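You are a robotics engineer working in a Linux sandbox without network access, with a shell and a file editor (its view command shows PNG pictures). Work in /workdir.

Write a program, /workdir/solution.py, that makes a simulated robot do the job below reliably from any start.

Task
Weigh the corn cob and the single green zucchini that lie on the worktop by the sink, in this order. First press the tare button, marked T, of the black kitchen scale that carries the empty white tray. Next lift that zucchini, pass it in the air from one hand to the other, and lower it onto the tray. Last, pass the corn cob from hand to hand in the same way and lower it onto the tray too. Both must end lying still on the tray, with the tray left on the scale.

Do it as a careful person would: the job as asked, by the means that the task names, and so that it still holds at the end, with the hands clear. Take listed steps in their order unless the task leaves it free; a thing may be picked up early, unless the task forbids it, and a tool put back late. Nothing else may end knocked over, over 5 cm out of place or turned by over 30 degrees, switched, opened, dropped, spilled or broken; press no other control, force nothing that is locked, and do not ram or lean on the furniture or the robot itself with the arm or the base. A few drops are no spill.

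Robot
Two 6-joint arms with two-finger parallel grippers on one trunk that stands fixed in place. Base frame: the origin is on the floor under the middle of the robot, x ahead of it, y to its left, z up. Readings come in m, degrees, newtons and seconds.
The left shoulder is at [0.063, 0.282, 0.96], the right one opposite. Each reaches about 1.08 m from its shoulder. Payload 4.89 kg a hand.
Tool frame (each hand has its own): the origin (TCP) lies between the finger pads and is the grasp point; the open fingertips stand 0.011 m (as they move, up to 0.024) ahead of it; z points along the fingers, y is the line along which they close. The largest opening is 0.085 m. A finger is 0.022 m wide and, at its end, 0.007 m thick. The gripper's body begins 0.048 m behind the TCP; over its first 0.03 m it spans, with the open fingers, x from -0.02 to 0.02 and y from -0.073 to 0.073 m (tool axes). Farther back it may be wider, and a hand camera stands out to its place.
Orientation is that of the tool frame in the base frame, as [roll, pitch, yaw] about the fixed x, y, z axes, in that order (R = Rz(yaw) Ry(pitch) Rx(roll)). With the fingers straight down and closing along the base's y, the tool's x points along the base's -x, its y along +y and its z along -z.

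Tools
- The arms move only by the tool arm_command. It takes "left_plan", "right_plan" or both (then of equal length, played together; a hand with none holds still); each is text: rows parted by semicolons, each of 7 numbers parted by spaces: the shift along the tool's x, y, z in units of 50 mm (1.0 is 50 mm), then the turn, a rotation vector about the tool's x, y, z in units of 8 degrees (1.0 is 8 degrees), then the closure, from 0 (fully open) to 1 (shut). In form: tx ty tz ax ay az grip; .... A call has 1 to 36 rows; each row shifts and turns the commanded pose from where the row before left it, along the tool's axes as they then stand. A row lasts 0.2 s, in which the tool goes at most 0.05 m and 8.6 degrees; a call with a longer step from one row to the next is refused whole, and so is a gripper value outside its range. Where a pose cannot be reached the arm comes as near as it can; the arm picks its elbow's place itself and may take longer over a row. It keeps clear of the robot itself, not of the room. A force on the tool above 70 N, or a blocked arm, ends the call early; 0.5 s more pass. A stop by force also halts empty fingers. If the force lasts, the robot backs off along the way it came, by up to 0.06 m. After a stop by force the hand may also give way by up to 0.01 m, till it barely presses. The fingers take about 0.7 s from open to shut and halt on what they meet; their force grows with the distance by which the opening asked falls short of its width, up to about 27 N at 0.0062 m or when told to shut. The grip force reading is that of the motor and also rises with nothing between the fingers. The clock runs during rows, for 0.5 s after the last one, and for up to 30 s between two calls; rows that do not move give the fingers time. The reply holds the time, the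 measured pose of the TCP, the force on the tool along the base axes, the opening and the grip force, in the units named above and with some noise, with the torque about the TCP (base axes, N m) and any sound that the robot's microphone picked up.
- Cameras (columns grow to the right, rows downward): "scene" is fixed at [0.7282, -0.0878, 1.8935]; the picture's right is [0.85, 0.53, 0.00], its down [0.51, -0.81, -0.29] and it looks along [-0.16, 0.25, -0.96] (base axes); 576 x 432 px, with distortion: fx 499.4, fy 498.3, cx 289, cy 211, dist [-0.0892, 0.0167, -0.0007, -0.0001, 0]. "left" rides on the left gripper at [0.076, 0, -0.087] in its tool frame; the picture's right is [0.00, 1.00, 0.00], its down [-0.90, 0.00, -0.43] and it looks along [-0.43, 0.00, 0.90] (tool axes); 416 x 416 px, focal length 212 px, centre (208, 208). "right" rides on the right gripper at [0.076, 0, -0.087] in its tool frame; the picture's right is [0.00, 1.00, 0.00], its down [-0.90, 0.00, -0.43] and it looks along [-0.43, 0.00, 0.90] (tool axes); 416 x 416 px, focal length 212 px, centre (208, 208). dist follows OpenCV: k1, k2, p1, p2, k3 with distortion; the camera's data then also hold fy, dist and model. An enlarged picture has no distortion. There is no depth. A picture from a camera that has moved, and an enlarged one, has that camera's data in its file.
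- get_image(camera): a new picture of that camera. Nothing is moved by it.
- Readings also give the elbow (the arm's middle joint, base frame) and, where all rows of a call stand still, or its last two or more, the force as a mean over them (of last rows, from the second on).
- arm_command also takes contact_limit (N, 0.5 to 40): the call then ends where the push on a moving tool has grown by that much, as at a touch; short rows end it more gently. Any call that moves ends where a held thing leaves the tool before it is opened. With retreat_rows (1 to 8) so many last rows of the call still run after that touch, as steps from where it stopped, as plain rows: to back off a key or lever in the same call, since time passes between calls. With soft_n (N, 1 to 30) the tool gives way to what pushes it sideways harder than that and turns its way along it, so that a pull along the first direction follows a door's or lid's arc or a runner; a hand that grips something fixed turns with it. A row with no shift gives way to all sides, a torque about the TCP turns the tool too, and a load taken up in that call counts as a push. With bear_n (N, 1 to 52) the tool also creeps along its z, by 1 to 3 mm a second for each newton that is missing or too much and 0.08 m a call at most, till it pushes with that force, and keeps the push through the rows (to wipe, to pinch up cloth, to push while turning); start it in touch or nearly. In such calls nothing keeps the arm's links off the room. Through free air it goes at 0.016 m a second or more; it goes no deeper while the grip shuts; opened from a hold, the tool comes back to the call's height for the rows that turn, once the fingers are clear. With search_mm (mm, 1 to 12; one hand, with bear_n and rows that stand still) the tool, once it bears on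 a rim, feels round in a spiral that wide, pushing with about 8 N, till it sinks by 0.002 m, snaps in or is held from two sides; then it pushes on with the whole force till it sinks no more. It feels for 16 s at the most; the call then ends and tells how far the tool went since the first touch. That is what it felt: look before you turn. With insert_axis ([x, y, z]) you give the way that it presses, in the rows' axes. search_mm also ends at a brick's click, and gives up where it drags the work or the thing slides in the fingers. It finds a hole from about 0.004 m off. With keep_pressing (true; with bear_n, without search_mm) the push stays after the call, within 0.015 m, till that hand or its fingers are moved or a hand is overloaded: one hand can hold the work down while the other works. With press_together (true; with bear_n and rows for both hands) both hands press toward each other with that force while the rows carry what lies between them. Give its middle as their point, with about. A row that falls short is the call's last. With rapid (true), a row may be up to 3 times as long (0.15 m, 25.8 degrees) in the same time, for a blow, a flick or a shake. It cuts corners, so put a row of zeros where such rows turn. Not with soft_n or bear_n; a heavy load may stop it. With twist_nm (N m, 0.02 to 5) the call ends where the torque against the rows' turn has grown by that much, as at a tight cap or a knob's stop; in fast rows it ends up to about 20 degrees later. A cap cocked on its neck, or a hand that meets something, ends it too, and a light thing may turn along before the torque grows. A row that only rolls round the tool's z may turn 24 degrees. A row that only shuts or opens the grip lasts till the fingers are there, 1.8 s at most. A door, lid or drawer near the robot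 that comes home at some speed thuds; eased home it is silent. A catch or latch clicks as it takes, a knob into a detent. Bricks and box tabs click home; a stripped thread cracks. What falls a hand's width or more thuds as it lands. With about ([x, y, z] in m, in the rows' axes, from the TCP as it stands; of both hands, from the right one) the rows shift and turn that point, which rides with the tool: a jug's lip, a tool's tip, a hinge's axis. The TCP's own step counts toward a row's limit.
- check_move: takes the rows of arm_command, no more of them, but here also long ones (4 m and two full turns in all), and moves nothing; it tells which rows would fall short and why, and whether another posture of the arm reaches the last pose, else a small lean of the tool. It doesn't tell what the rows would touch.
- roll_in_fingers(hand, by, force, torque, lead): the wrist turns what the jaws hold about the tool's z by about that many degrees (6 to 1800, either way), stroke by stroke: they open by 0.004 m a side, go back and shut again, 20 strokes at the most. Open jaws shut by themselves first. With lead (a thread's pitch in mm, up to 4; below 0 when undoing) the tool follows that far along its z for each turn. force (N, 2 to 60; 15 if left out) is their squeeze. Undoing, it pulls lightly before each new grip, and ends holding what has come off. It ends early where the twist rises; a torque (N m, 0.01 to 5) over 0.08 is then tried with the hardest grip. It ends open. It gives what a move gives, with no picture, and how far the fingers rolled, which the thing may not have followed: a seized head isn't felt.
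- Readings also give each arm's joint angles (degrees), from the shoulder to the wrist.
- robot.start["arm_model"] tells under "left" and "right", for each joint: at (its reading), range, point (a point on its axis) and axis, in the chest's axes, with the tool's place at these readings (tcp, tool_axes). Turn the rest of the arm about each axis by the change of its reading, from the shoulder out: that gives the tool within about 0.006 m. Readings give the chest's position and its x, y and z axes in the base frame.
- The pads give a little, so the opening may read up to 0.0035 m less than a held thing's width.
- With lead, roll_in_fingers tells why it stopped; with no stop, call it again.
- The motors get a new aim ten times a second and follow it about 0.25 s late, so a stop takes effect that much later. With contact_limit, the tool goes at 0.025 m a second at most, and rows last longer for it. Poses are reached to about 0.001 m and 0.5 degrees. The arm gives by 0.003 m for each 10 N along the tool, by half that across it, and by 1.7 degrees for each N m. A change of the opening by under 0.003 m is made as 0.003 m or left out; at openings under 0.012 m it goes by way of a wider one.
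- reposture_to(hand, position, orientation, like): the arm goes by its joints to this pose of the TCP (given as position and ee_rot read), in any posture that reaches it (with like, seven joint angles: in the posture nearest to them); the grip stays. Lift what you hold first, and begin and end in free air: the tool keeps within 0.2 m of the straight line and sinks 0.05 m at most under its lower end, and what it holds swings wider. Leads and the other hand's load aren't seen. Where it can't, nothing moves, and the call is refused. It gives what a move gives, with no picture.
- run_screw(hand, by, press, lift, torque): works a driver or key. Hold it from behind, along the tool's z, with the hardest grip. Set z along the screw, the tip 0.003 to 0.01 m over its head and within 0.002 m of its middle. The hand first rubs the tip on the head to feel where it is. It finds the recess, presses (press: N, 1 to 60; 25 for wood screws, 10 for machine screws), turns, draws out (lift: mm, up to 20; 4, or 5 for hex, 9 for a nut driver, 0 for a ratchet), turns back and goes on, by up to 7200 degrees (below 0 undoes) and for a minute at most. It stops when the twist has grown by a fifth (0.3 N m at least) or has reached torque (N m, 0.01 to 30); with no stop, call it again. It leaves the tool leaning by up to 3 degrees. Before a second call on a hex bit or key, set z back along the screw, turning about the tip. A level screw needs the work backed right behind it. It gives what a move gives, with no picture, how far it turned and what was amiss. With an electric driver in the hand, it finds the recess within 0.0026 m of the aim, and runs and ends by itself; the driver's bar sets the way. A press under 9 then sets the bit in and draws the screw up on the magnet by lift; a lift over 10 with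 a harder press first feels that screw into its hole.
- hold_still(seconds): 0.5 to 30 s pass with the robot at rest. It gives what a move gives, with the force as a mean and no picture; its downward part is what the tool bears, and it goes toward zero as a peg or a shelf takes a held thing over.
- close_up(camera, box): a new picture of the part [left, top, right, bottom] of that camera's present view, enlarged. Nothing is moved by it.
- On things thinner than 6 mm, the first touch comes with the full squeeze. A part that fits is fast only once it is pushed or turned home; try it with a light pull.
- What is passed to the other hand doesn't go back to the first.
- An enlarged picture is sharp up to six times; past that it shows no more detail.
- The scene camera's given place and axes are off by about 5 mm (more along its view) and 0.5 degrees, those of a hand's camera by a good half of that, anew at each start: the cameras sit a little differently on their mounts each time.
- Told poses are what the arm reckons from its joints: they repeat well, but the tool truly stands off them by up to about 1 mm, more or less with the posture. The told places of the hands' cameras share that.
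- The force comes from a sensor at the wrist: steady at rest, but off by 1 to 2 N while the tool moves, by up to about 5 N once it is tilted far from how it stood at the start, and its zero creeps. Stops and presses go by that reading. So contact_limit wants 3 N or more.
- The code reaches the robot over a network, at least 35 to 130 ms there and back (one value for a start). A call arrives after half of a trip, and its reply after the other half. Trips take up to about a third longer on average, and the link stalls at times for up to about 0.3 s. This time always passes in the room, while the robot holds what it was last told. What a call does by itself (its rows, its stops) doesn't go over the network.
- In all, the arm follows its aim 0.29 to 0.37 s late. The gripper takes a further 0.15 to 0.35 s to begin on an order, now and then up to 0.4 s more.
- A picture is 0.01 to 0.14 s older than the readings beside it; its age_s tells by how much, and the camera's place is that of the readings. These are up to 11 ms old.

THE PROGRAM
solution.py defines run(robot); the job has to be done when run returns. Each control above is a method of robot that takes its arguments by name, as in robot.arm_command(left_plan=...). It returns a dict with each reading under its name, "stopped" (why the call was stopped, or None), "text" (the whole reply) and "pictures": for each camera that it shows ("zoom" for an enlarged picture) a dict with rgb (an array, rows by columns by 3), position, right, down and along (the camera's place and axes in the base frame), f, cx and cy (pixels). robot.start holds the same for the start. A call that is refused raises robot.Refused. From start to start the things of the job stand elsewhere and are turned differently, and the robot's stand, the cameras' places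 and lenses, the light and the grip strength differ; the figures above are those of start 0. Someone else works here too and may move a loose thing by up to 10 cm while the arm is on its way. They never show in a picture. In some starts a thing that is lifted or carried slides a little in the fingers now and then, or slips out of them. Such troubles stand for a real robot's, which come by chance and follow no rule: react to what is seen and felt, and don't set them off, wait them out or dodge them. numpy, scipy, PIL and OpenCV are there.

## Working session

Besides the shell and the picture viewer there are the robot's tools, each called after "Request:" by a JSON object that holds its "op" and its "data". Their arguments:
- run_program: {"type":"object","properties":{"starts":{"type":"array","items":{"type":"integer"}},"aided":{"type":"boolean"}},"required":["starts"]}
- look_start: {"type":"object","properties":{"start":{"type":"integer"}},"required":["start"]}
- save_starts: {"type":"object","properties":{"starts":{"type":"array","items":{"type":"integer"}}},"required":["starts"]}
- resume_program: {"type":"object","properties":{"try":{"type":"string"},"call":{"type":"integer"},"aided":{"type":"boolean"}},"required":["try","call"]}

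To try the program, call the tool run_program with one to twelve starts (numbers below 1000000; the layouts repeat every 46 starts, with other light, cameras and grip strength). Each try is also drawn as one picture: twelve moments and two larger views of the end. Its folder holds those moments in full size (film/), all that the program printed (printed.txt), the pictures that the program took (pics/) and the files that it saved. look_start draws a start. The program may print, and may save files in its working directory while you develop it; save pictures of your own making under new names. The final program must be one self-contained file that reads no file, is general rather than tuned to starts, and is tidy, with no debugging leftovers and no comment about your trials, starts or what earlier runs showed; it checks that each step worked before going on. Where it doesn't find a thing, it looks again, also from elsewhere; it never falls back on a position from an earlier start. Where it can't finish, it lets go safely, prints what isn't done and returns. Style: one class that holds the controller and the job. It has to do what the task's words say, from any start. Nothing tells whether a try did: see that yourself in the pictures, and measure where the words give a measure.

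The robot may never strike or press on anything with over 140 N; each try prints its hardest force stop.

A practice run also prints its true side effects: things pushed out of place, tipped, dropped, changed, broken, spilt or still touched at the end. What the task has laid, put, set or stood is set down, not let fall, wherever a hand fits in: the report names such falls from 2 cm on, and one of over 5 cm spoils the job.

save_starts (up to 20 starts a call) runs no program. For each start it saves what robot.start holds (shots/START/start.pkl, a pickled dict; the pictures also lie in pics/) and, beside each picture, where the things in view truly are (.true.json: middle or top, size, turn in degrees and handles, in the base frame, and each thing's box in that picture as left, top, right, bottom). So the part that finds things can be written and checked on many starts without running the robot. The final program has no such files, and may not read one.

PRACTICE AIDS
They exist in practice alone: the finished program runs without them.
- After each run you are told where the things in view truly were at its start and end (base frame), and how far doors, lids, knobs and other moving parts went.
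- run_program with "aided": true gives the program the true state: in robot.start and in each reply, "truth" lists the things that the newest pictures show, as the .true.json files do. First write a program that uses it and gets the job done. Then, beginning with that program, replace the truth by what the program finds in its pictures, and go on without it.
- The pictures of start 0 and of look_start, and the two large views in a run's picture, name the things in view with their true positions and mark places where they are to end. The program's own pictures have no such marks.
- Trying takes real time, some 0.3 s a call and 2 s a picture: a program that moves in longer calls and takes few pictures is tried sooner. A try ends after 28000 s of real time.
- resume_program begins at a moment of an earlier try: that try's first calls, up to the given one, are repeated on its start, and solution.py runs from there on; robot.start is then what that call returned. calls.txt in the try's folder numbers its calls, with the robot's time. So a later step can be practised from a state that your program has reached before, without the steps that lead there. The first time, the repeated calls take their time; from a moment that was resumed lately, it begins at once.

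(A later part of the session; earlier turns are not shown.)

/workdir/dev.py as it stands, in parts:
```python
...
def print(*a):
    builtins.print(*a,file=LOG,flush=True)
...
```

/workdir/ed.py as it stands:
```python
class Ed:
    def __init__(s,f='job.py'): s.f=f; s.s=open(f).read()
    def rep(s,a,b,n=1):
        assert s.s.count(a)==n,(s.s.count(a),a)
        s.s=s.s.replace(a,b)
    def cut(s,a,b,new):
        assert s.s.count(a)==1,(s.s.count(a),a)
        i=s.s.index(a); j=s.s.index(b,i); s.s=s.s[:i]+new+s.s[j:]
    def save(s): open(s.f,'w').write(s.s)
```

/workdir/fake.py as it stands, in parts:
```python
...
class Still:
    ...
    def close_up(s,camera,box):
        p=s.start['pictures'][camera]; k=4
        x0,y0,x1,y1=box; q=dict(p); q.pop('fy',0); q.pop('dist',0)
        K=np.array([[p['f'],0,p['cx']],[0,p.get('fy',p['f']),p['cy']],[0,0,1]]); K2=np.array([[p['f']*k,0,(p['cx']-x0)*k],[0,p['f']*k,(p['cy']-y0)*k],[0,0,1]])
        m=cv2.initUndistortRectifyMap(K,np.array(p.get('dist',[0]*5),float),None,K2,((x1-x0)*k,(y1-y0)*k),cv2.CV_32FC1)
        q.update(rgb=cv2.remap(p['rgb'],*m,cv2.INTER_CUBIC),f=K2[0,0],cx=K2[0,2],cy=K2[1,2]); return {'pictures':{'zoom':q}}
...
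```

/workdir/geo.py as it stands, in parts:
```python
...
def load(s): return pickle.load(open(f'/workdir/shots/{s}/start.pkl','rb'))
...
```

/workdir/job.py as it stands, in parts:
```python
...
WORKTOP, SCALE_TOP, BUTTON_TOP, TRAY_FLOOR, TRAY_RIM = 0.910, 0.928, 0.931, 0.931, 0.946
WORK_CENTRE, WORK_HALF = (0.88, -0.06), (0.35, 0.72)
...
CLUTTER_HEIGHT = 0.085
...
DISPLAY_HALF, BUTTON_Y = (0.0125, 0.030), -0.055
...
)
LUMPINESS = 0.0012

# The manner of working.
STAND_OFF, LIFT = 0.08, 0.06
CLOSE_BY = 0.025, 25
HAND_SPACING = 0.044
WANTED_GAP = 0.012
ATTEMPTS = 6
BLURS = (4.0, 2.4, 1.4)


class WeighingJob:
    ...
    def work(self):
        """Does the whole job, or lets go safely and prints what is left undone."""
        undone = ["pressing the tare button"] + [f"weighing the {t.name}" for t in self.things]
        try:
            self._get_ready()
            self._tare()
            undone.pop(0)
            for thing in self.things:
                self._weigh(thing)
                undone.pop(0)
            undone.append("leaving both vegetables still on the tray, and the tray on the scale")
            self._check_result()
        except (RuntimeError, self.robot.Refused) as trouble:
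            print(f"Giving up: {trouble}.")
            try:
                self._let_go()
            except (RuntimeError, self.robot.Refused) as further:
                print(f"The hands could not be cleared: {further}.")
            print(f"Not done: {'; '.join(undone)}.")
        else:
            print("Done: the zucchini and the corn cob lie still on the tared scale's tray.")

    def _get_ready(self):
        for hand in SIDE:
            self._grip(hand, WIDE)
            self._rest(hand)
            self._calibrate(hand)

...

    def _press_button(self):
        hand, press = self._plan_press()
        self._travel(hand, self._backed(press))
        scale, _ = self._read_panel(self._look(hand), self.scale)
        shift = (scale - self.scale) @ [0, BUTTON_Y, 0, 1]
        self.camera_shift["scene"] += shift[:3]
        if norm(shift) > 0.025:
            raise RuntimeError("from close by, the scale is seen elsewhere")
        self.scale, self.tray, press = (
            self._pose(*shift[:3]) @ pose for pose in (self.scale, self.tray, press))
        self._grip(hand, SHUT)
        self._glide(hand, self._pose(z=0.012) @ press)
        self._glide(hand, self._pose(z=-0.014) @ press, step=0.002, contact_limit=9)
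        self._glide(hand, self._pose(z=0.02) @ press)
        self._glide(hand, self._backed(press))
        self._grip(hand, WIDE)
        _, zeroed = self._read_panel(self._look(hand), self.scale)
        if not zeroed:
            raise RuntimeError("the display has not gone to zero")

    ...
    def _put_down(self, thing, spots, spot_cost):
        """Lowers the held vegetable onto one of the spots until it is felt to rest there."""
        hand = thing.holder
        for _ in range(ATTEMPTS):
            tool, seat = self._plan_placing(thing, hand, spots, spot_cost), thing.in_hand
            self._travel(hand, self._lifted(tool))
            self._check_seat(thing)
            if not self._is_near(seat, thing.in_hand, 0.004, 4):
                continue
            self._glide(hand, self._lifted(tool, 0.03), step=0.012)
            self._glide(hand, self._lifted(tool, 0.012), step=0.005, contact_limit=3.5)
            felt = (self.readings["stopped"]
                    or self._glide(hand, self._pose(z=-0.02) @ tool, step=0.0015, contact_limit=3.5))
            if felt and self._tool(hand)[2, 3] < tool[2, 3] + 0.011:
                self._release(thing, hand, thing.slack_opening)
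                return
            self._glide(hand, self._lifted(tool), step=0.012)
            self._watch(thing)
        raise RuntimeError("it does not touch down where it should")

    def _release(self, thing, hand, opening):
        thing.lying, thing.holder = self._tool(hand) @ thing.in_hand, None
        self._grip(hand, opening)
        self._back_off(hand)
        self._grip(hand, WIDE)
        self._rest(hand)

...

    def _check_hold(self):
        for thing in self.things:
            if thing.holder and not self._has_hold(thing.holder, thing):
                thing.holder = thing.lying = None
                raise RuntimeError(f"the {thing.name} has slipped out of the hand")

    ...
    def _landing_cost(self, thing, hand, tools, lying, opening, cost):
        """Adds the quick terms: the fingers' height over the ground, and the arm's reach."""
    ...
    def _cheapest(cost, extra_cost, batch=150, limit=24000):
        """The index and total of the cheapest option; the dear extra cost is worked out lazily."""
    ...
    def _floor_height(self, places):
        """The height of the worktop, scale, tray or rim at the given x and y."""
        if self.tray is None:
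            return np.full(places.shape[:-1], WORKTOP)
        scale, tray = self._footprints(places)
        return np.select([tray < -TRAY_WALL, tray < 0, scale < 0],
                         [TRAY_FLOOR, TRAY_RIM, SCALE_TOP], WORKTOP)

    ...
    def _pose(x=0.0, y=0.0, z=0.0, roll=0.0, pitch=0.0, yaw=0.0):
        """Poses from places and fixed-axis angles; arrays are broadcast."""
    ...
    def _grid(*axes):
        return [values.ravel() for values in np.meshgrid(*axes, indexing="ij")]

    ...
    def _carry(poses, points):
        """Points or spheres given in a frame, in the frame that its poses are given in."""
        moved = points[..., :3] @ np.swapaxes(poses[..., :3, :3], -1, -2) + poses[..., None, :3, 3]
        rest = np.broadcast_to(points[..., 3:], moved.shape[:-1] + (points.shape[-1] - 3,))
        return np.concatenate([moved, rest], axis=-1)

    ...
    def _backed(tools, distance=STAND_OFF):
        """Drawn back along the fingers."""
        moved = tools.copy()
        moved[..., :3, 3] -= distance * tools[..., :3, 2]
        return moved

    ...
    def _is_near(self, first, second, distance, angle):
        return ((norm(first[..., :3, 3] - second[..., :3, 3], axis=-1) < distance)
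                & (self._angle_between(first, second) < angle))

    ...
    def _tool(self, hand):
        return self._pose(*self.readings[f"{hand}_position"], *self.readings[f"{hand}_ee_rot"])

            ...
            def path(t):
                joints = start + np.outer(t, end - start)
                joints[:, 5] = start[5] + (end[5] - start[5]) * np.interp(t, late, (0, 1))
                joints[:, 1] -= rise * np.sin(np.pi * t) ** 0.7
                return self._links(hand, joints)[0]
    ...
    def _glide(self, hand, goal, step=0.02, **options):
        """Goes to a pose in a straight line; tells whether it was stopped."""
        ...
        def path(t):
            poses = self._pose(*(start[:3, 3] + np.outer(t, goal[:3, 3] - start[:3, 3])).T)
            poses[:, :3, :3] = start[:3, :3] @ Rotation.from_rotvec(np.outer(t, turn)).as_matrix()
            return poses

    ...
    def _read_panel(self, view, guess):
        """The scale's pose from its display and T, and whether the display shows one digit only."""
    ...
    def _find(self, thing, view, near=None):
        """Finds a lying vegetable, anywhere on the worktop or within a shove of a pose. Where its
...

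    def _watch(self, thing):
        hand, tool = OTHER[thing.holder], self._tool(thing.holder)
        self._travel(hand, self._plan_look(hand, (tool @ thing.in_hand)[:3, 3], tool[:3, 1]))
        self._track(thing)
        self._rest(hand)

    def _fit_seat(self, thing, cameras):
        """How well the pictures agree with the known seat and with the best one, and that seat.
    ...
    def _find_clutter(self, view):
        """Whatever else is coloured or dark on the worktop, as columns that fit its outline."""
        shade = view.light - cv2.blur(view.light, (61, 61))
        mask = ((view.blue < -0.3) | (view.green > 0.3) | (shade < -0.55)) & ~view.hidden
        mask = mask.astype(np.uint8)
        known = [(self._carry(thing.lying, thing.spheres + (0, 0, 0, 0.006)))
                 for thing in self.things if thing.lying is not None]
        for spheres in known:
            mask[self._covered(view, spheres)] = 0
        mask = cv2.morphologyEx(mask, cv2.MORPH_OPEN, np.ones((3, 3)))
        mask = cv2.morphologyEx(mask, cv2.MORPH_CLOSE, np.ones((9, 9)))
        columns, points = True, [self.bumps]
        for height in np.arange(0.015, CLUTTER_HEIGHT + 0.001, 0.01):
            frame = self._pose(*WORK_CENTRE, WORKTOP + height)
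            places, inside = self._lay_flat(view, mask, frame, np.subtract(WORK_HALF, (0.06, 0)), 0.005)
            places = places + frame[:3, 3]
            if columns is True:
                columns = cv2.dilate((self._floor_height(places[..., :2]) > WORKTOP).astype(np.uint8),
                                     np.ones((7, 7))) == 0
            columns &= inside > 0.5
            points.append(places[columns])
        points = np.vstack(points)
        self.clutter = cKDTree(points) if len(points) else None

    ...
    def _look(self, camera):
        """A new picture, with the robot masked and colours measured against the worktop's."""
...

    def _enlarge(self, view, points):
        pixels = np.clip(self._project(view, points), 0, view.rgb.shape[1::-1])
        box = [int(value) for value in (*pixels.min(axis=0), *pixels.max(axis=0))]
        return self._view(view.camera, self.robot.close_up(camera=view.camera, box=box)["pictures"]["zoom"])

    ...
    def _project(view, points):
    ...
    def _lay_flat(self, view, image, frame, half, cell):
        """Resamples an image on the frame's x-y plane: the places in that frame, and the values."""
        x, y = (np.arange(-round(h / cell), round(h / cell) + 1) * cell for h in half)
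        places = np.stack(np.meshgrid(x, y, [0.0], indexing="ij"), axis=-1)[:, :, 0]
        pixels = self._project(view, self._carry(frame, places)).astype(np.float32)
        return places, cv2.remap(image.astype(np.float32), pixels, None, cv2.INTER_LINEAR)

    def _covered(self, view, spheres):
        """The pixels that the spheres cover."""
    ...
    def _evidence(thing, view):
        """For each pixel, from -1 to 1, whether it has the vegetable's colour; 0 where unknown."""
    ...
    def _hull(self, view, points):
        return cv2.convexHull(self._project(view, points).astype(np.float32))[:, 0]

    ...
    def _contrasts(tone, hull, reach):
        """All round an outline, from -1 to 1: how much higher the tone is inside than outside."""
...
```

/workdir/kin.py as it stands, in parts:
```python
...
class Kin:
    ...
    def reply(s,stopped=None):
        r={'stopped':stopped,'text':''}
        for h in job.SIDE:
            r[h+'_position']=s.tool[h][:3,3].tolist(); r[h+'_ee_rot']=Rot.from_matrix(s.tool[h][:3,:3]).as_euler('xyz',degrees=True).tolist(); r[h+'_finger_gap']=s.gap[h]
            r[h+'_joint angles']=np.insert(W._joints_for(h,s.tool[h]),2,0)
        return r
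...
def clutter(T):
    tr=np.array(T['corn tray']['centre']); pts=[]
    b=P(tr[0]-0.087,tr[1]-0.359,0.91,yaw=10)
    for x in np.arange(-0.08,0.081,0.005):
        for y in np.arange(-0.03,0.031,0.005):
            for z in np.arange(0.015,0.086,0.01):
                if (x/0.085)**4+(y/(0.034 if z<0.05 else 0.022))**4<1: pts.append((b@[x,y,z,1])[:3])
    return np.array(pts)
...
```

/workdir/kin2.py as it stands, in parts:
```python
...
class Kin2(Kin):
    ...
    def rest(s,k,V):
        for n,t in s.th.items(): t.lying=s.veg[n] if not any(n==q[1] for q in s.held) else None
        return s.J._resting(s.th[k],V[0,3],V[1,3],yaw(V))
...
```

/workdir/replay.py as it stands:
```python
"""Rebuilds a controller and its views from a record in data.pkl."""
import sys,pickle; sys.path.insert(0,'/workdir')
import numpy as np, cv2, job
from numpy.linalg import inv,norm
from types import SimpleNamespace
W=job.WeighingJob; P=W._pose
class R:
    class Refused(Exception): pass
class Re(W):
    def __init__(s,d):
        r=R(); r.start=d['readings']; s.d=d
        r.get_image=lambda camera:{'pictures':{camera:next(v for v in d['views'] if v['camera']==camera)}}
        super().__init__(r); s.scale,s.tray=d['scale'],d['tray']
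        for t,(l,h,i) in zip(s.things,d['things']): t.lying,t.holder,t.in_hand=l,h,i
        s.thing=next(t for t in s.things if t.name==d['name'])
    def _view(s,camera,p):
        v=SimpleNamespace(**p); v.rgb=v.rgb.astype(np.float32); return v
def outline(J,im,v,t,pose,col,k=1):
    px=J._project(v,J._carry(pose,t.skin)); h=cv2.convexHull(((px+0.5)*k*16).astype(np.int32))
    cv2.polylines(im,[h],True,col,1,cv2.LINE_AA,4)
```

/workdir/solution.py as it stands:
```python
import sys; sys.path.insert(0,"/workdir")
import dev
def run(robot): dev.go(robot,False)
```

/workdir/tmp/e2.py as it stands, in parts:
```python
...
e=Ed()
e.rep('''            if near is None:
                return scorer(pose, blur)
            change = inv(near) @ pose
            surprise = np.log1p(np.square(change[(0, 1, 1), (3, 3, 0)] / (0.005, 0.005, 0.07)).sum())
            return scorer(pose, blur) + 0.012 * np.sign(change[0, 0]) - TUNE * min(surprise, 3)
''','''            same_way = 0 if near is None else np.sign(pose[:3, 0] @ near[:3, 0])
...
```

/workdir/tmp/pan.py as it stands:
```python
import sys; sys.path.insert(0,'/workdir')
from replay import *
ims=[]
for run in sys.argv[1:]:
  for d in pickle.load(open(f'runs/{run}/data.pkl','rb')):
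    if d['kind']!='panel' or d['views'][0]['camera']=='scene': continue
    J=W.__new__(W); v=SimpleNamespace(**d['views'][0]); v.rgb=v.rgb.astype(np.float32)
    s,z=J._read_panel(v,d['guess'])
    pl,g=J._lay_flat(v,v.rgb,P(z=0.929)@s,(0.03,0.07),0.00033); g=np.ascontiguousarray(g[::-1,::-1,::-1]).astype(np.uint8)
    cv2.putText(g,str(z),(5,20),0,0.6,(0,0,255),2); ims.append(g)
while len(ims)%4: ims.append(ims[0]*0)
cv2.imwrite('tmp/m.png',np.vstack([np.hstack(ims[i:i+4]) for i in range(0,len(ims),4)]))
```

View /workdir/tmp/m.png

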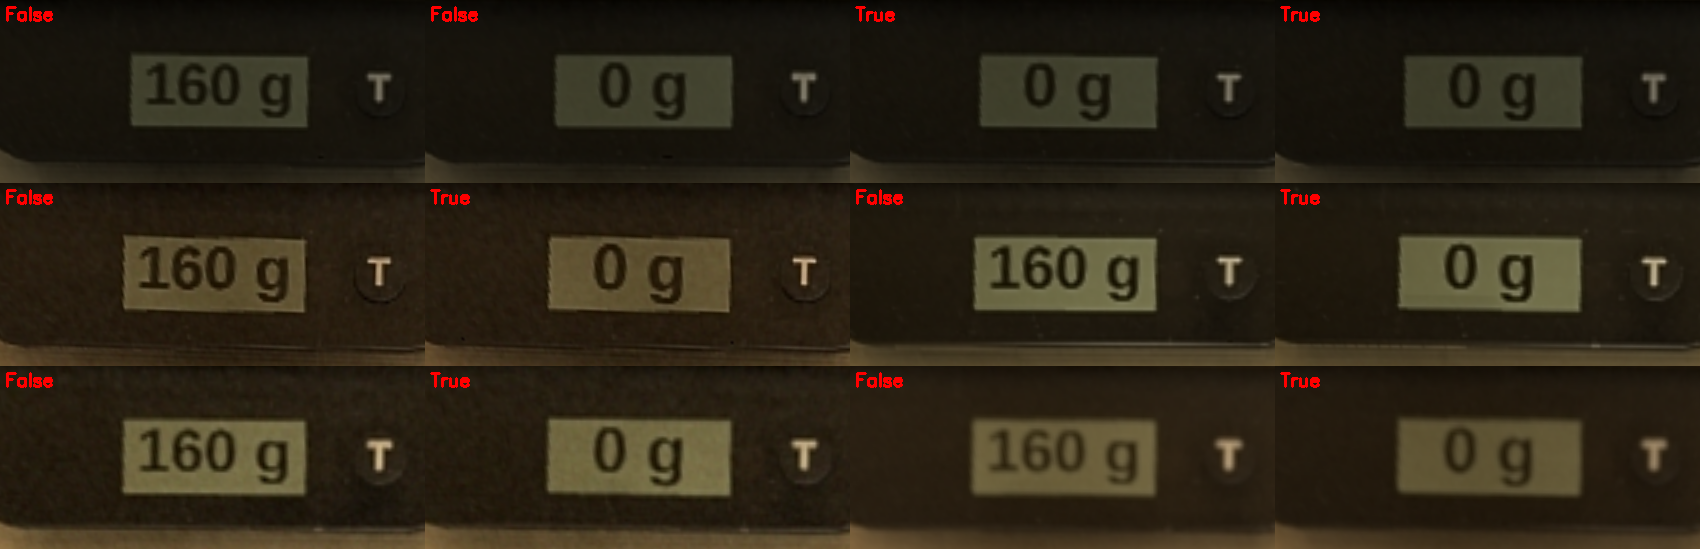

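```bash
cd /workdir && cat > tmp/e3.py <<'E'
import sys; sys.path.insert(0,'/workdir')
from ed import Ed
e=Ed()
e.cut('''        frame = frame @ self._pose(*button, yaw=yaw) @ self._pose(y=-BUTTON_Y)''','''    def _find(self, thing, view''','''        scale = frame @ self._pose(*button, -frame[2, 3], yaw=yaw) @ self._pose(y=-BUTTON_Y)
        window = frame @ self._pose(*display, yaw=yaw)
        places, grey = self._lay_flat(view, view.rgb[..., 1], window, (0.009, 0.0255), cell)
        ink = places[0, (grey < 0.5 * level + 0.5 * np.percentile(grey, 80)).mean(axis=0) > 0.08, 1]
        return scale, len(ink) > 0 and np.ptp(ink) < 0.035

''')
e.save()
E
python tmp/e3.py
cat > tmp/pan2.py <<'E'
import sys,glob; sys.path.insert(0,'/workdir')
from replay import *
o=np.ptp; last=[0]
def ptp(a): last[0]=o(a); return last[0]
np.ptp=ptp
A=[];B=[]
for f in sorted(glob.glob('runs/0[01]*/data.pkl')):
  if f<'runs/008': continue
  k=0
  for d in pickle.load(open(f,'rb')):
    if d['kind']!='panel' or d['views'][0]['camera']=='scene' or f.startswith('runs/018'): continue
    J=W.__new__(W); v=SimpleNamespace(**d['views'][0]); v.rgb=v.rgb.astype(np.float32)
    s,z=J._read_panel(v,d['guess']); (B if k else A).append(round(last[0]*1000,1)); k+=1
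print(len(A),min(A),max(A)); print(len(B),min(B),max(B))
E
python tmp/pan2.py
cat > tmp/g5.py <<'E'
import sys; sys.path.insert(0,'/workdir')
from replay import *
ims=[]
for a in sys.argv[1:]:
    run,n=a.split(':'); d=next(d for d in pickle.load(open(f'runs/{run}/data.pkl','rb')) if d['kind']=='track' and d['views'][-1]['n']==int(n))
    J=Re(d); t=J.thing; cams=[v['camera'] for v in d['views']]; b,af,seat=J._fit_seat(t,cams); tool=J._tool(t.holder); col=[]
    for c in cams:
        v=J._look(c); im=np.ascontiguousarray((255*(v.rgb/255)**0.6).astype(np.uint8)[...,::-1]); 
        outline(J,im,v,t,tool@seat,(0,0,255)); outline(J,im,v,t,tool@t.in_hand,(255,128,0)); cv2.putText(im,f'{a[-8:]} {c} {b:.2f} {af:.2f}',(5,15),0,0.5,(0,0,255),1); col.append(im)
    if len(col)==1: col.append(col[0]*0)
    ims.append(np.vstack(col))
cv2.imwrite('tmp/m.png',np.hstack(ims))
E
python tmp/g5.py 019_start9206:32 019_start9213:64 019_start9205:46 019_start9203:65
```

```text
72 47.5 50.0
76 28.5 49.5
```

View /workdir/tmp/m.png

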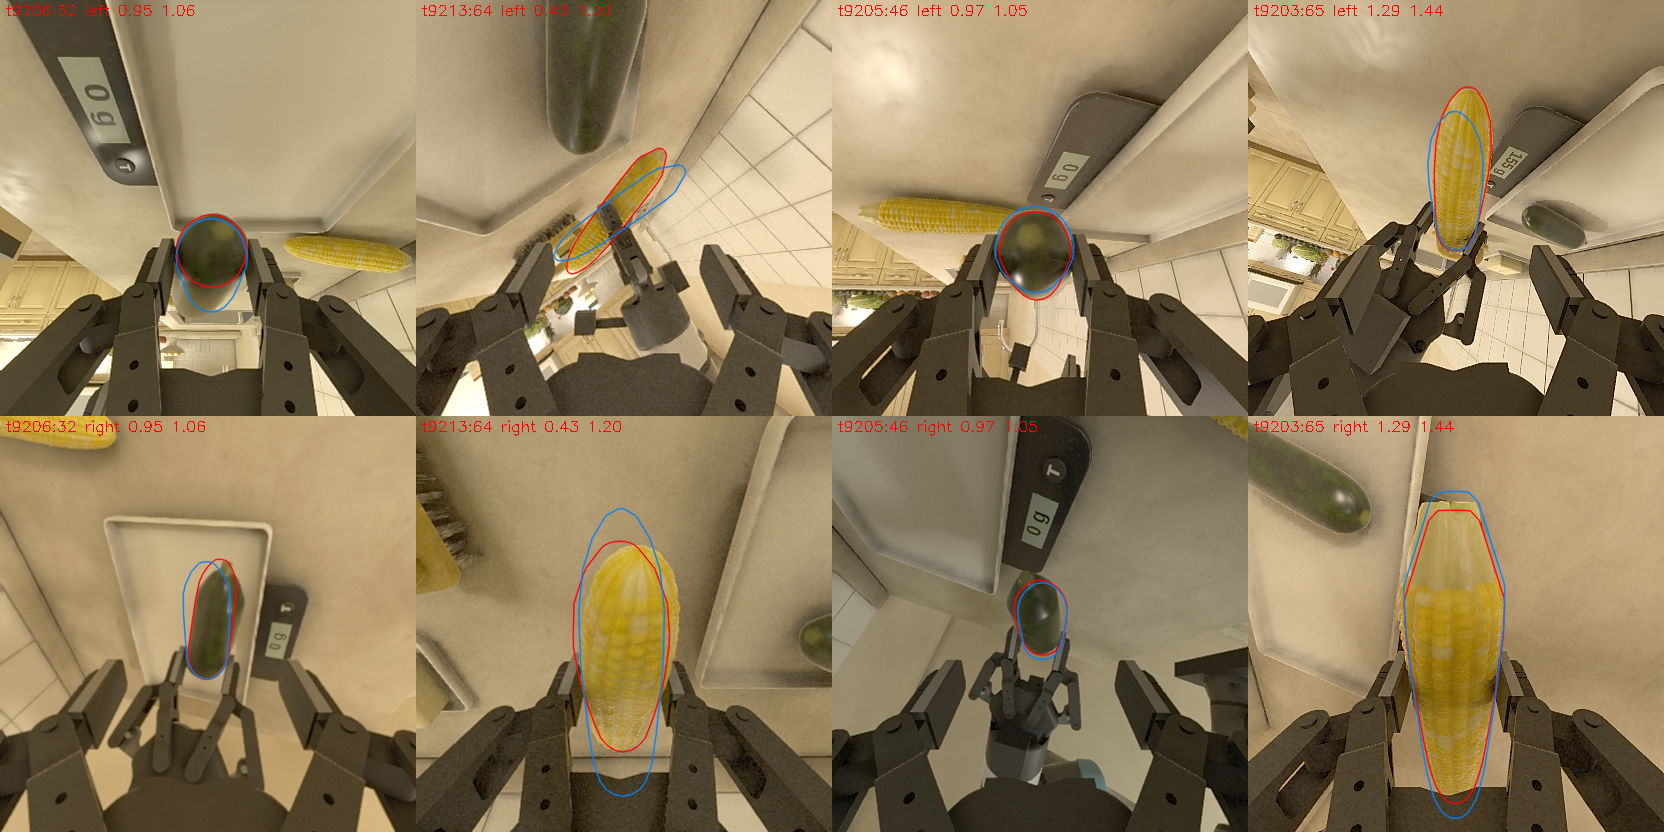

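```bash
cd /workdir && sed -i 's/; k+=1$/; k+=1\n    if k>1 and last[0]>0.032: print(f,k,last[0])/' tmp/pan2.py && python tmp/pan2.py
```

```text
runs/010_start24/data.pkl 3 0.0495
72 47.5 50.0
76 28.5 49.5
```

```bash
cd /workdir && grep -n -i "panel\|tar\|click" runs/010_start24/log.txt | cut -c1-200 | head -20; python tmp/pan.py 010_start24
```

```text
3:  panel scene [ 5.4 -7.7] -0.0 False
6:  panel right [ 0.6 -0.8] 0.8 False
7:  [11 t19.9] right [0.7218, -0.1252, 0.9524] [0.4, 0.0, 2.4] 0.0 heard: click / stopped in row 12 (right hand): the force on the tool changed by as much as was asked; the
8:  panel right [ 0.3 -0.6] 0.7 True
9:The scale is tared.
12:  panel scene [ 0.8 -0.7] 0.2 True
22:  panel scene [ 0.9 -0.6] 0.3 False
28:  panel scene [ 0.9 -0.7] 0.3 False
40:  panel scene [ 0.8 -0.6] 0.2 False
48:  panel left [-1.3  4.9] -4.3 False
49:Done: the zucchini and the corn cob lie still on the tared scale's tray.
```

View /workdir/tmp/m.png

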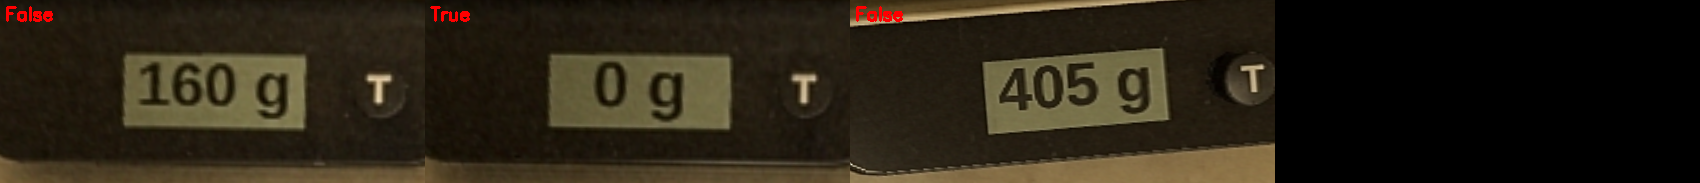

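```bash
cd /workdir && awk 'length>100{print FNR": "$0}' job.py; python -m pyflakes job.py 2>&1 | head; python - <<'E'
import ast,re
s=open('/workdir/job.py').read(); t=ast.parse(s)
for n in ast.walk(t):
    if isinstance(n,ast.FunctionDef) and len(re.findall(r'\b'+n.name+r'\b',s))<2: print('unused',n.name)
for n in t.body:
    if isinstance(n,ast.Assign):
        for m in ast.walk(n.targets[0]):
            if isinstance(m,ast.Name) and len(re.findall(r'\b'+m.id+r'\b',s))<2: print('unused',m.id)
c=[n for n in t.body if isinstance(n,ast.ClassDef)][0]
print([n.name for n in c.body if isinstance(n,ast.FunctionDef) and not ast.get_docstring(n)])
E
```

```text
39:          profile=((-63.6, 1), (-62.8, 6), (-59, 12), (-54, 15.6), (-49, 18), (-39, 20.6), (-15, 20.6),
42:          profile=((-111, 6), (-108, 9.3), (-77, 22), (-60, 23.2), (-15, 22.7), (20, 21.6), (50, 20.3),
172:         """Waits until neither vegetable rolls any more, and puts back one that has left the tray."""
259:                     or self._glide(hand, self._pose(z=-0.02) @ tool, step=0.0015, contact_limit=3.5))
376:             (0, 0, 0), (0.004, 0, 3), (0.008, 0, 8), (0, -5, 8), (0, 5, 8), (0, -10, 24), (0, 10, 24)]).T
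399:             range(len(spots)), (10, 25, 40, 52), (0, 180), (0.004, 0.009, 0.014), range(-30, 31, 10))
470:             sight = np.insert(point - rays[i, None] * np.linspace(0.07, 0.3, 8)[:, None], 3, 0, axis=-1)
482:         later = next((other for other in self.things if other is not thing and not other.set_down), None)
544:         return self._cheapest(self._landing_cost(thing, hand, tools, lying, opening, cost), crowding)
611:         finger = [(0.0085, face + 0.005, tip - 0.002, 0.002), (0.0085, face + 0.002, tip - 0.002, 0.002),
612:                   (0.005, face + 0.009, tip - 0.011, 0.005), (0.005, face + 0.007, tip - 0.024, 0.007),
661:                 level = np.minimum(level, np.hypot(np.maximum(outline, 0), np.maximum(height - top, 0)))
681:         return (norm(offsets - along[..., None] * axis, axis=-1) - radius - spheres[..., 3]).min(axis=-1)
798:         """The tool poses for joint angles, with the links' ends and the way to the robot's middle."""
824:         goals = [self._backed(self.aim[hand], share * STAND_OFF) for share in (1, 0.85, 0.7, 0.5, 0.25)]
854:                 body = np.concatenate([body, self._carry(tools @ load.in_hand, load.spheres)], axis=1)
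857:             return 1000 * (wanted - gap).max() + 0.5 * rise, gap.min() > min(gap[0], gap[-1], 0.004) - 0.003
881:         """Cuts a path, a function from 0..1 to poses, into rows; free moves start and end softly."""
900:         if opening != self.opening[hand] or abs(self.readings[f"{hand}_finger_gap"] - opening) > 0.01:
983:             return ((body < -0.002) & ~display, 1), (display, -0.5), (abs(body - 0.012) < 0.005, -0.5)
990:         corners = self._carry(guess, np.array([(x, y, 0) for x in (-0.1, 0.1) for y in (-0.1, 0.1)]))
1008:         displays = [middle for middle, size in patches if abs(size / 2 - DISPLAY_HALF).max() < 0.003]
1045:             starts = [(*pose[:2, 3], np.degrees(np.arctan2(pose[1, 0], pose[0, 0]))) for pose in starts]
1047:             needed = 0.65 if near is None else 0.35 if self._is_near(near, lying, 0.015, 15) else 0.55
1081:             return self._pose(z=change[1], pitch=change[2]) @ thing.in_hand @ self._pose(x=change[0])
1106:             places, inside = self._lay_flat(view, mask, frame, np.subtract(WORK_HALF, (0.06, 0)), 0.005)
1109:                 columns = cv2.dilate((self._floor_height(places[..., :2]) > WORKTOP).astype(np.uint8),
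1126:             pads = [self._hull(view, self._carry(tool, pad * (1, sign, 1) + shift)) for sign in (1, -1)]
1156:         return self._view(view.camera, self.robot.close_up(camera=view.camera, box=box)["pictures"]["zoom"])
1173:         x, y = np.moveaxis(np.clip(local[..., :2] / np.maximum(local[..., 2:], 0.005), -9, 9), -1, 0)
1199:                 cv2.fillConvexPoly(mask, cv2.convexHull(self._project(view, ring).astype(np.int32)), 1)
1208:             evidence *= np.where(evidence > 0, np.interp(green, (0, 0.06, 0.35, 0.45), (0.3, 1, 1, -1)), 1)
1216:         """The quality in which the vegetable stands out: darkness or yellowness; NaN where hidden."""
1249:             tones[blur] = np.where(known, sums / np.maximum(shares, 0.01), np.nan).astype(np.float32)
1261:         ring = np.column_stack([np.interp(marks, run, ring[:, 0]), np.interp(marks, run, ring[:, 1])])
1277:         return np.sqrt(max(self._evidence(thing, view)[inside].mean(), 0) * max(np.nanmean(contrasts), 0))
1292:                 best, best_score = self._pose(*places[row + margin, column + margin], yaw=yaw), score
1318:         rows = np.arange(max(np.ceil(hull[0, 1]), 0), min(hull[bottom, 1], len(table) - 1)).astype(int)
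1321:             columns = np.clip(np.interp(rows, chain[:, 1], chain[:, 0]) - 0.5, 0, table.shape[1] - 1.001)
python3.13: No module named pyflakes
unused __init__
['__init__', '_get_ready', '_press_button', '_release', '_has_hold', '_check_hold', '_hold_cost', '_gap_cost', '_hand', '_body', '_lowest_finger', '_gap_between', '_grid', '_angle_between', '_is_near', '_note', '_tool', '_rest', '_grip', '_spheres_now', '_watch', '_enlarge', '_view', '_project', '_hull']
```

```bash
cd /workdir && cat > tmp/e4.py <<'E'
import sys; sys.path.insert(0,'/workdir')
from ed import Ed
e=Ed()
e.cut('''         profile=((-63.6, 1)''','''LUMPINESS =''','''         profile=((-63.6, 1), (-62.8, 6), (-59, 12), (-54, 15.6), (-49, 18), (-39, 20.6),
                  (-15, 20.6), (15, 20.2), (33, 19), (41, 16.8), (50, 12.3), (57, 6.3), (58, 1))),
    dict(name="corn cob", coloured_from=-0.078, holds=(0.026, 0.038, 0.050),
         profile=((-111, 6), (-108, 9.3), (-77, 22), (-60, 23.2), (-15, 22.7), (20, 21.6),
                  (50, 20.3), (75, 18), (92, 14.5), (103, 10), (110, 5), (112, 1))),
)
''')
e.rep('''# The manner of working.
STAND_OFF, LIFT = 0.08, 0.06
CLOSE_BY = 0.025, 25
HAND_SPACING = 0.044
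WANTED_GAP = 0.012
ATTEMPTS = 6
BLURS = (4.0, 2.4, 1.4)
''','''# The manner of working.
STAND_OFF, LIFT = 0.08, 0.06  # how far a hand waits behind its goal, and lifts what it holds
CLOSE_BY = 0.025, 25  # how near its goal a hand has to be for its picture to be relied on
HAND_SPACING = 0.044  # between the two holds while a vegetable is passed
WANTED_GAP = 0.012
ATTEMPTS = 6
BLURS = (4.0, 2.4, 1.4)  # pixels, from the first stage of a fit to the last
''')
e.rep('''        except (RuntimeError, self.robot.Refused) as trouble:
            print(f"Giving up: {trouble}.")''','''        except Exception as trouble:
            print(f"Giving up: {trouble}.")''')
e.rep('''    def _get_ready(self):
''','''    def _get_ready(self):
        """Opens both hands, draws them out of the scene camera's view and checks their cameras."""
''')
e.rep('''    def _press_button(self):
''','''    def _press_button(self):
        """Aims at T from close by, presses it with the shut fingers and reads the display."""
''')
e.rep('"""Waits until neither vegetable rolls any more, and puts back one that has left the tray."""','"""Waits until neither vegetable rolls, and puts back one that has left the tray."""')
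e.rep('''            felt = (self.readings["stopped"]
                    or self._glide(hand, self._pose(z=-0.02) @ tool, step=0.0015, contact_limit=3.5))
''','''            lowest = self._pose(z=-0.02) @ tool
            felt = (self.readings["stopped"]
                    or self._glide(hand, lowest, step=0.0015, contact_limit=3.5))
''')
e.rep('''    def _release(self, thing, hand, opening):
''','''    def _release(self, thing, hand, opening):
        """Opens just enough to come free, backs away and goes to rest."""
''')
e.rep('''    def _check_hold(self):
''','''    def _check_hold(self):
        """Raises if the fingers' gap shows that a held vegetable is gone."""
''')
e.rep('''            (0, 0, 0), (0.004, 0, 3), (0.008, 0, 8), (0, -5, 8), (0, 5, 8), (0, -10, 24), (0, 10, 24)]).T
''','''            (0, 0, 0), (0.004, 0, 3), (0.008, 0, 8),
            (0, -5, 8), (0, 5, 8), (0, -10, 24), (0, 10, 24)]).T
''')
e.rep('''            range(len(spots)), (10, 25, 40, 52), (0, 180), (0.004, 0.009, 0.014), range(-30, 31, 10))
''','''            range(len(spots)), (10, 25, 40, 52), (0, 180), (0.004, 0.009, 0.014),
            range(-30, 31, 10))
''')
e.rep('''            sight = np.insert(point - rays[i, None] * np.linspace(0.07, 0.3, 8)[:, None], 3, 0, axis=-1)
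''','''            sight = point - rays[i, None] * np.linspace(0.07, 0.3, 8)[:, None]
            sight = np.insert(sight, 3, 0, axis=-1)
''')
e.rep('''        later = next((other for other in self.things if other is not thing and not other.set_down), None)
''','''        later = next((t for t in self.things if t is not thing and not t.set_down), None)
''')
e.rep('''        return self._cheapest(self._landing_cost(thing, hand, tools, lying, opening, cost), crowding)
''','''        cost = self._landing_cost(thing, hand, tools, lying, opening, cost)
        return self._cheapest(cost, crowding)
''')
e.rep('''        finger = [(0.0085, face + 0.005, tip - 0.002, 0.002), (0.0085, face + 0.002, tip - 0.002, 0.002),
                  (0.005, face + 0.009, tip - 0.011, 0.005), (0.005, face + 0.007, tip - 0.024, 0.007),
''','''        finger = [(0.0085, face + 0.005, tip - 0.002, 0.002),
                  (0.0085, face + 0.002, tip - 0.002, 0.002),
                  (0.005, face + 0.009, tip - 0.011, 0.005),
                  (0.005, face + 0.007, tip - 0.024, 0.007),
''')
e.rep('''                level = np.minimum(level, np.hypot(np.maximum(outline, 0), np.maximum(height - top, 0)))
''','''                beside, above = np.maximum(outline, 0), np.maximum(height - top, 0)
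                level = np.minimum(level, np.hypot(beside, above))
''')
e.rep('''        return (norm(offsets - along[..., None] * axis, axis=-1) - radius - spheres[..., 3]).min(axis=-1)
''','''        distance = norm(offsets - along[..., None] * axis, axis=-1)
        return (distance - radius - spheres[..., 3]).min(axis=-1)
''')
e.rep('''"""The tool poses for joint angles, with the links' ends and the way to the robot's middle."""''','''"""The tool poses for joint angles, with the links' ends and the way toward the trunk."""''')
e.rep('''        goals = [self._backed(self.aim[hand], share * STAND_OFF) for share in (1, 0.85, 0.7, 0.5, 0.25)]
''','''        goals = [self._backed(self.aim[hand], share * STAND_OFF)
                 for share in (1, 0.85, 0.7, 0.5, 0.25)]
''')
e.rep('''                body = np.concatenate([body, self._carry(tools @ load.in_hand, load.spheres)], axis=1)
''','''                body = np.hstack([body, self._carry(tools @ load.in_hand, load.spheres)])
''')
e.rep('''            return 1000 * (wanted - gap).max() + 0.5 * rise, gap.min() > min(gap[0], gap[-1], 0.004) - 0.003
''','''            is_clear = gap.min() > min(gap[0], gap[-1], 0.004) - 0.003
            return 1000 * (wanted - gap).max() + 0.5 * rise, is_clear
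''')
e.rep('"""Cuts a path, a function from 0..1 to poses, into rows; free moves start and end softly."""','"""Cuts a path, a function from 0..1 to poses, into rows; free moves ease in and out."""')
e.rep('''        if opening != self.opening[hand] or abs(self.readings[f"{hand}_finger_gap"] - opening) > 0.01:
''','''        gap = self.readings[f"{hand}_finger_gap"]
        if opening != self.opening[hand] or abs(gap - opening) > 0.01:
''')
e.rep('''            return ((body < -0.002) & ~display, 1), (display, -0.5), (abs(body - 0.012) < 0.005, -0.5)
''','''            surround = abs(body - 0.012) < 0.005
            return ((body < -0.002) & ~display, 1), (display, -0.5), (surround, -0.5)
''')
e.rep('''        corners = self._carry(guess, np.array([(x, y, 0) for x in (-0.1, 0.1) for y in (-0.1, 0.1)]))
''','''        corners = self._carry(guess, np.column_stack(self._grid((-0.1, 0.1), (-0.1, 0.1), 0)))
''')
e.rep('''        displays = [middle for middle, size in patches if abs(size / 2 - DISPLAY_HALF).max() < 0.003]
''','''        displays = [middle for middle, size in patches
                    if abs(size / 2 - DISPLAY_HALF).max() < 0.003]
''')
e.rep('''        ink = places[0, (grey < 0.5 * level + 0.5 * np.percentile(grey, 80)).mean(axis=0) > 0.08, 1]
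''','''        dark = grey < (level + np.percentile(grey, 80)) / 2
        ink = places[0, dark.mean(axis=0) > 0.08, 1]
''')
e.rep('''            starts = [(*pose[:2, 3], np.degrees(np.arctan2(pose[1, 0], pose[0, 0]))) for pose in starts]
''','''            starts = [(*pose[:2, 3], np.degrees(np.arctan2(*pose[1::-1, 0]))) for pose in starts]
''')
e.rep('''            needed = 0.65 if near is None else 0.35 if self._is_near(near, lying, 0.015, 15) else 0.55
''','''            if near is None:
                needed = 0.65
            else:
                needed = 0.35 if self._is_near(near, lying, 0.015, 15) else 0.55
''')
e.rep('''    def _watch(self, thing):
''','''    def _watch(self, thing):
        """Has the free hand look at the held vegetable from the side."""
''')
e.rep('''            return self._pose(z=change[1], pitch=change[2]) @ thing.in_hand @ self._pose(x=change[0])
''','''            slide, sink, swivel = change
            return self._pose(z=sink, pitch=swivel) @ thing.in_hand @ self._pose(x=slide)
''')
e.cut('''        known = [(self._carry(thing.lying''','''        points = np.vstack(points)''','''        for thing in self.things:
            if thing.lying is not None:
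                spheres = self._carry(thing.lying, thing.spheres + (0, 0, 0, 0.006))
                mask[self._covered(view, spheres)] = 0
        mask = cv2.morphologyEx(mask, cv2.MORPH_OPEN, np.ones((3, 3)))
        mask = cv2.morphologyEx(mask, cv2.MORPH_CLOSE, np.ones((9, 9)))
        half, cell = np.subtract(WORK_HALF, (0.06, 0)), 0.005
        places = self._lay_flat(view, mask, self._pose(), half, cell)[0] + (*WORK_CENTRE, WORKTOP)
        on_scale = self._floor_height(places[..., :2]) > WORKTOP
        columns = cv2.dilate(on_scale.astype(np.uint8), np.ones((7, 7))) == 0
        points = [self.bumps]
        for height in np.arange(0.015, CLUTTER_HEIGHT + 0.001, 0.01):
            frame = self._pose(*WORK_CENTRE, WORKTOP + height)
            columns &= self._lay_flat(view, mask, frame, half, cell)[1] > 0.5
            points.append(places[columns] + (0, 0, height))
''')
e.rep('''            pads = [self._hull(view, self._carry(tool, pad * (1, sign, 1) + shift)) for sign in (1, -1)]
            return np.nansum([self._contrasts(tones[blur], hull, blur) for hull in pads])
''','''            hulls = [self._hull(view, self._carry(tool, pad * (1, sign, 1) + shift))
                     for sign in (1, -1)]
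            return np.nansum([self._contrasts(tones[blur], hull, blur) for hull in hulls])
''')
e.rep('''    def _enlarge(self, view, points):
''','''    def _enlarge(self, view, points):
        """An enlarged picture of the part of a view that holds the points."""
''')
e.rep('''        return self._view(view.camera, self.robot.close_up(camera=view.camera, box=box)["pictures"]["zoom"])
''','''        reply = self.robot.close_up(camera=view.camera, box=box)
        return self._view(view.camera, reply["pictures"]["zoom"])
''')
e.rep('''        x, y = np.moveaxis(np.clip(local[..., :2] / np.maximum(local[..., 2:], 0.005), -9, 9), -1, 0)
''','''        slopes = local[..., :2] / np.maximum(local[..., 2:], 0.005)
        x, y = np.moveaxis(np.clip(slopes, -9, 9), -1, 0)
''')
e.rep('''                cv2.fillConvexPoly(mask, cv2.convexHull(self._project(view, ring).astype(np.int32)), 1)
''','''                cv2.fillConvexPoly(mask, cv2.convexHull(np.int32(self._project(view, ring))), 1)
''')
e.rep('''            evidence *= np.where(evidence > 0, np.interp(green, (0, 0.06, 0.35, 0.45), (0.3, 1, 1, -1)), 1)
''','''            right_hue = np.interp(green, (0, 0.06, 0.35, 0.45), (0.3, 1, 1, -1))
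            evidence *= np.where(evidence > 0, right_hue, 1)
''')
e.rep('"""The quality in which the vegetable stands out: darkness or yellowness; NaN where hidden."""','"""What makes the vegetable stand out, darkness or yellowness; NaN where hidden."""')
e.rep('''            tones[blur] = np.where(known, sums / np.maximum(shares, 0.01), np.nan).astype(np.float32)
''','''            tones[blur] = np.float32(np.where(known, sums / np.maximum(shares, 0.01), np.nan))
''')
e.rep('''        ring = np.column_stack([np.interp(marks, run, ring[:, 0]), np.interp(marks, run, ring[:, 1])])
''','''        ring = np.column_stack([np.interp(marks, run, values) for values in ring.T])
''')
e.rep('''        return np.sqrt(max(self._evidence(thing, view)[inside].mean(), 0) * max(np.nanmean(contrasts), 0))
''','''        filling = self._evidence(thing, view)[inside].mean()
        return np.sqrt(max(filling, 0) * max(np.nanmean(contrasts), 0))
''')
e.rep('''                best, best_score = self._pose(*places[row + margin, column + margin], yaw=yaw), score
''','''                best = self._pose(*places[row + margin, column + margin], yaw=yaw)
                best_score = score
''')
e.rep('''        rows = np.arange(max(np.ceil(hull[0, 1]), 0), min(hull[bottom, 1], len(table) - 1)).astype(int)
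''','''        height, width = table.shape
        rows = np.arange(max(np.ceil(hull[0, 1]), 0), min(hull[bottom, 1], height - 1)).astype(int)
''')
e.rep('0, table.shape[1] - 1.001)','0, width - 1.001)')
e.save()
E
cp job.py tmp/job_v4.py; python tmp/e4.py; awk 'length>100{print FNR": "$0}' job.py
cat > tmp/same.py <<'E'
import sys,glob,importlib.util; sys.path.insert(0,'/workdir')
from replay import *
sp=importlib.util.spec_from_file_location('old','/workdir/tmp/job_v4.py'); old=importlib.util.module_from_spec(sp); sp.loader.exec_module(old)
class Ro(old.WeighingJob):
    def __init__(s,d):
        r=R(); r.start=d['readings']; r.get_image=lambda camera:{'pictures':{camera:next(v for v in d['views'] if v['camera']==camera)}}
        super().__init__(r); s.scale,s.tray=d['scale'],d['tray']
        for t,(l,h,i) in zip(s.things,d['things']): t.lying,t.holder,t.in_hand=l,h,i
        s.thing=next(t for t in s.things if t.name==d['name'])
    _view=Re._view
for run in ('019_start9217','019_start9213'):
  for d in pickle.load(open(f'runs/{run}/data.pkl','rb'))[:24]:
    if d['kind']=='panel': continue
    o=[]
    for C in (Re,Ro):
        J=C(d); c=[v['camera'] for v in d['views']]
        if d['kind']=='find':
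            v=J._look(c[0]); J._find(J.thing,v,d['near']); x=J.thing.lying.ravel()
            if c[0]=='scene': J._find_clutter(v); x=np.r_[x,J.clutter.data.ravel()]
        else: x=J._fit_seat(J.thing,c)[2].ravel()
        o.append(x)
    print(d['kind'],len(o[0]),abs(o[0]-o[1]).max().round(9),end='; ')
E
OMP_NUM_THREADS=1 python tmp/same.py; echo; OMP_NUM_THREADS=1 timeout 400 python kin2.py swd 100:130 | cut -c1-200
```

```text
find 23902 0.0; find 13954 0.0; find 23824 0.0; find 13867 0.0; find 23866 0.0; find 13948 0.0; find 16 0.0; track 16 0.0; track 16 0.0; track 16 0.0; track 16 0.0; find 23893 0.0; find 13927 0.0; find 23935 0.0; find 13837 0.0; find 16 0.0; track 16 0.0; find 23527 0.0; find 14737 0.0; find 23557 0.0; find 14830 0.0; find 23515 0.0; find 14653 0.0; find 16 0.0; track 16 0.0; track 16 0.0; track 16 0.0; track 16 0.0; find 23242 0.0; find 14554 0.0; find 23158 0.0; find 14515 0.0; find 16 0.0; track 16 0.0; 
== (103, 'swd') FAIL T23 cpu9 tray [ 0.89 -0.06] [ 1.02 -0.02] y103 [ 0.63 -0.07] y-142
  Weighing the zucchini: no hold on it can be reached.
  Giving up: the zucchini could not be put on the tray.
  Not done: weighing the zucchini; weighing the corn cob.
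== (118, 'swd') FAIL T22 cpu10 tray [ 0.89 -0.12] [ 1.03 -0.01] y103 [ 0.61 -0.31] y103
  Weighing the zucchini: no hold on it can be reached.
  Giving up: the zucchini could not be put on the tray.
  Not done: weighing the zucchini; weighing the corn cob.
== (120, 'swd') ok T235 cpu20 tray [0.89 0.12] [0.6 0.2] y-132 [ 0.85 -0.15] y-157
  **slide zucchini right [ 0.0000e+00 -2.3741e+01 -6.0000e-03]
  **slide zucchini right [ 7.0000e-03 -2.1278e+01  7.0000e-03]
  Weighing the zucchini: no place for it can be reached.
  **slip zucchini right from [ 0.69 -0.1   0.96] to [ 0.681 -0.101  0.932] y-177
  Setting the zucchini down: the zucchini has slipped out of the hand.
  Done: the zucchini and the corn cob lie still on the tared scale's tray.
== (129, 'swd') FAIL T83 cpu10 tray [ 0.89 -0.06] [0.79 0.17] y-47 [ 1.11 -0.25] y96
  Weighing the corn cob: no hold on it can be reached.
  Giving up: the corn cob could not be put on the tray.
  Not done: weighing the corn cob.
27 of 30
```

```bash
cd /workdir && cp job.py solution.py && cp job.py tmp/job_v5.py
```

```text
(no output)
```

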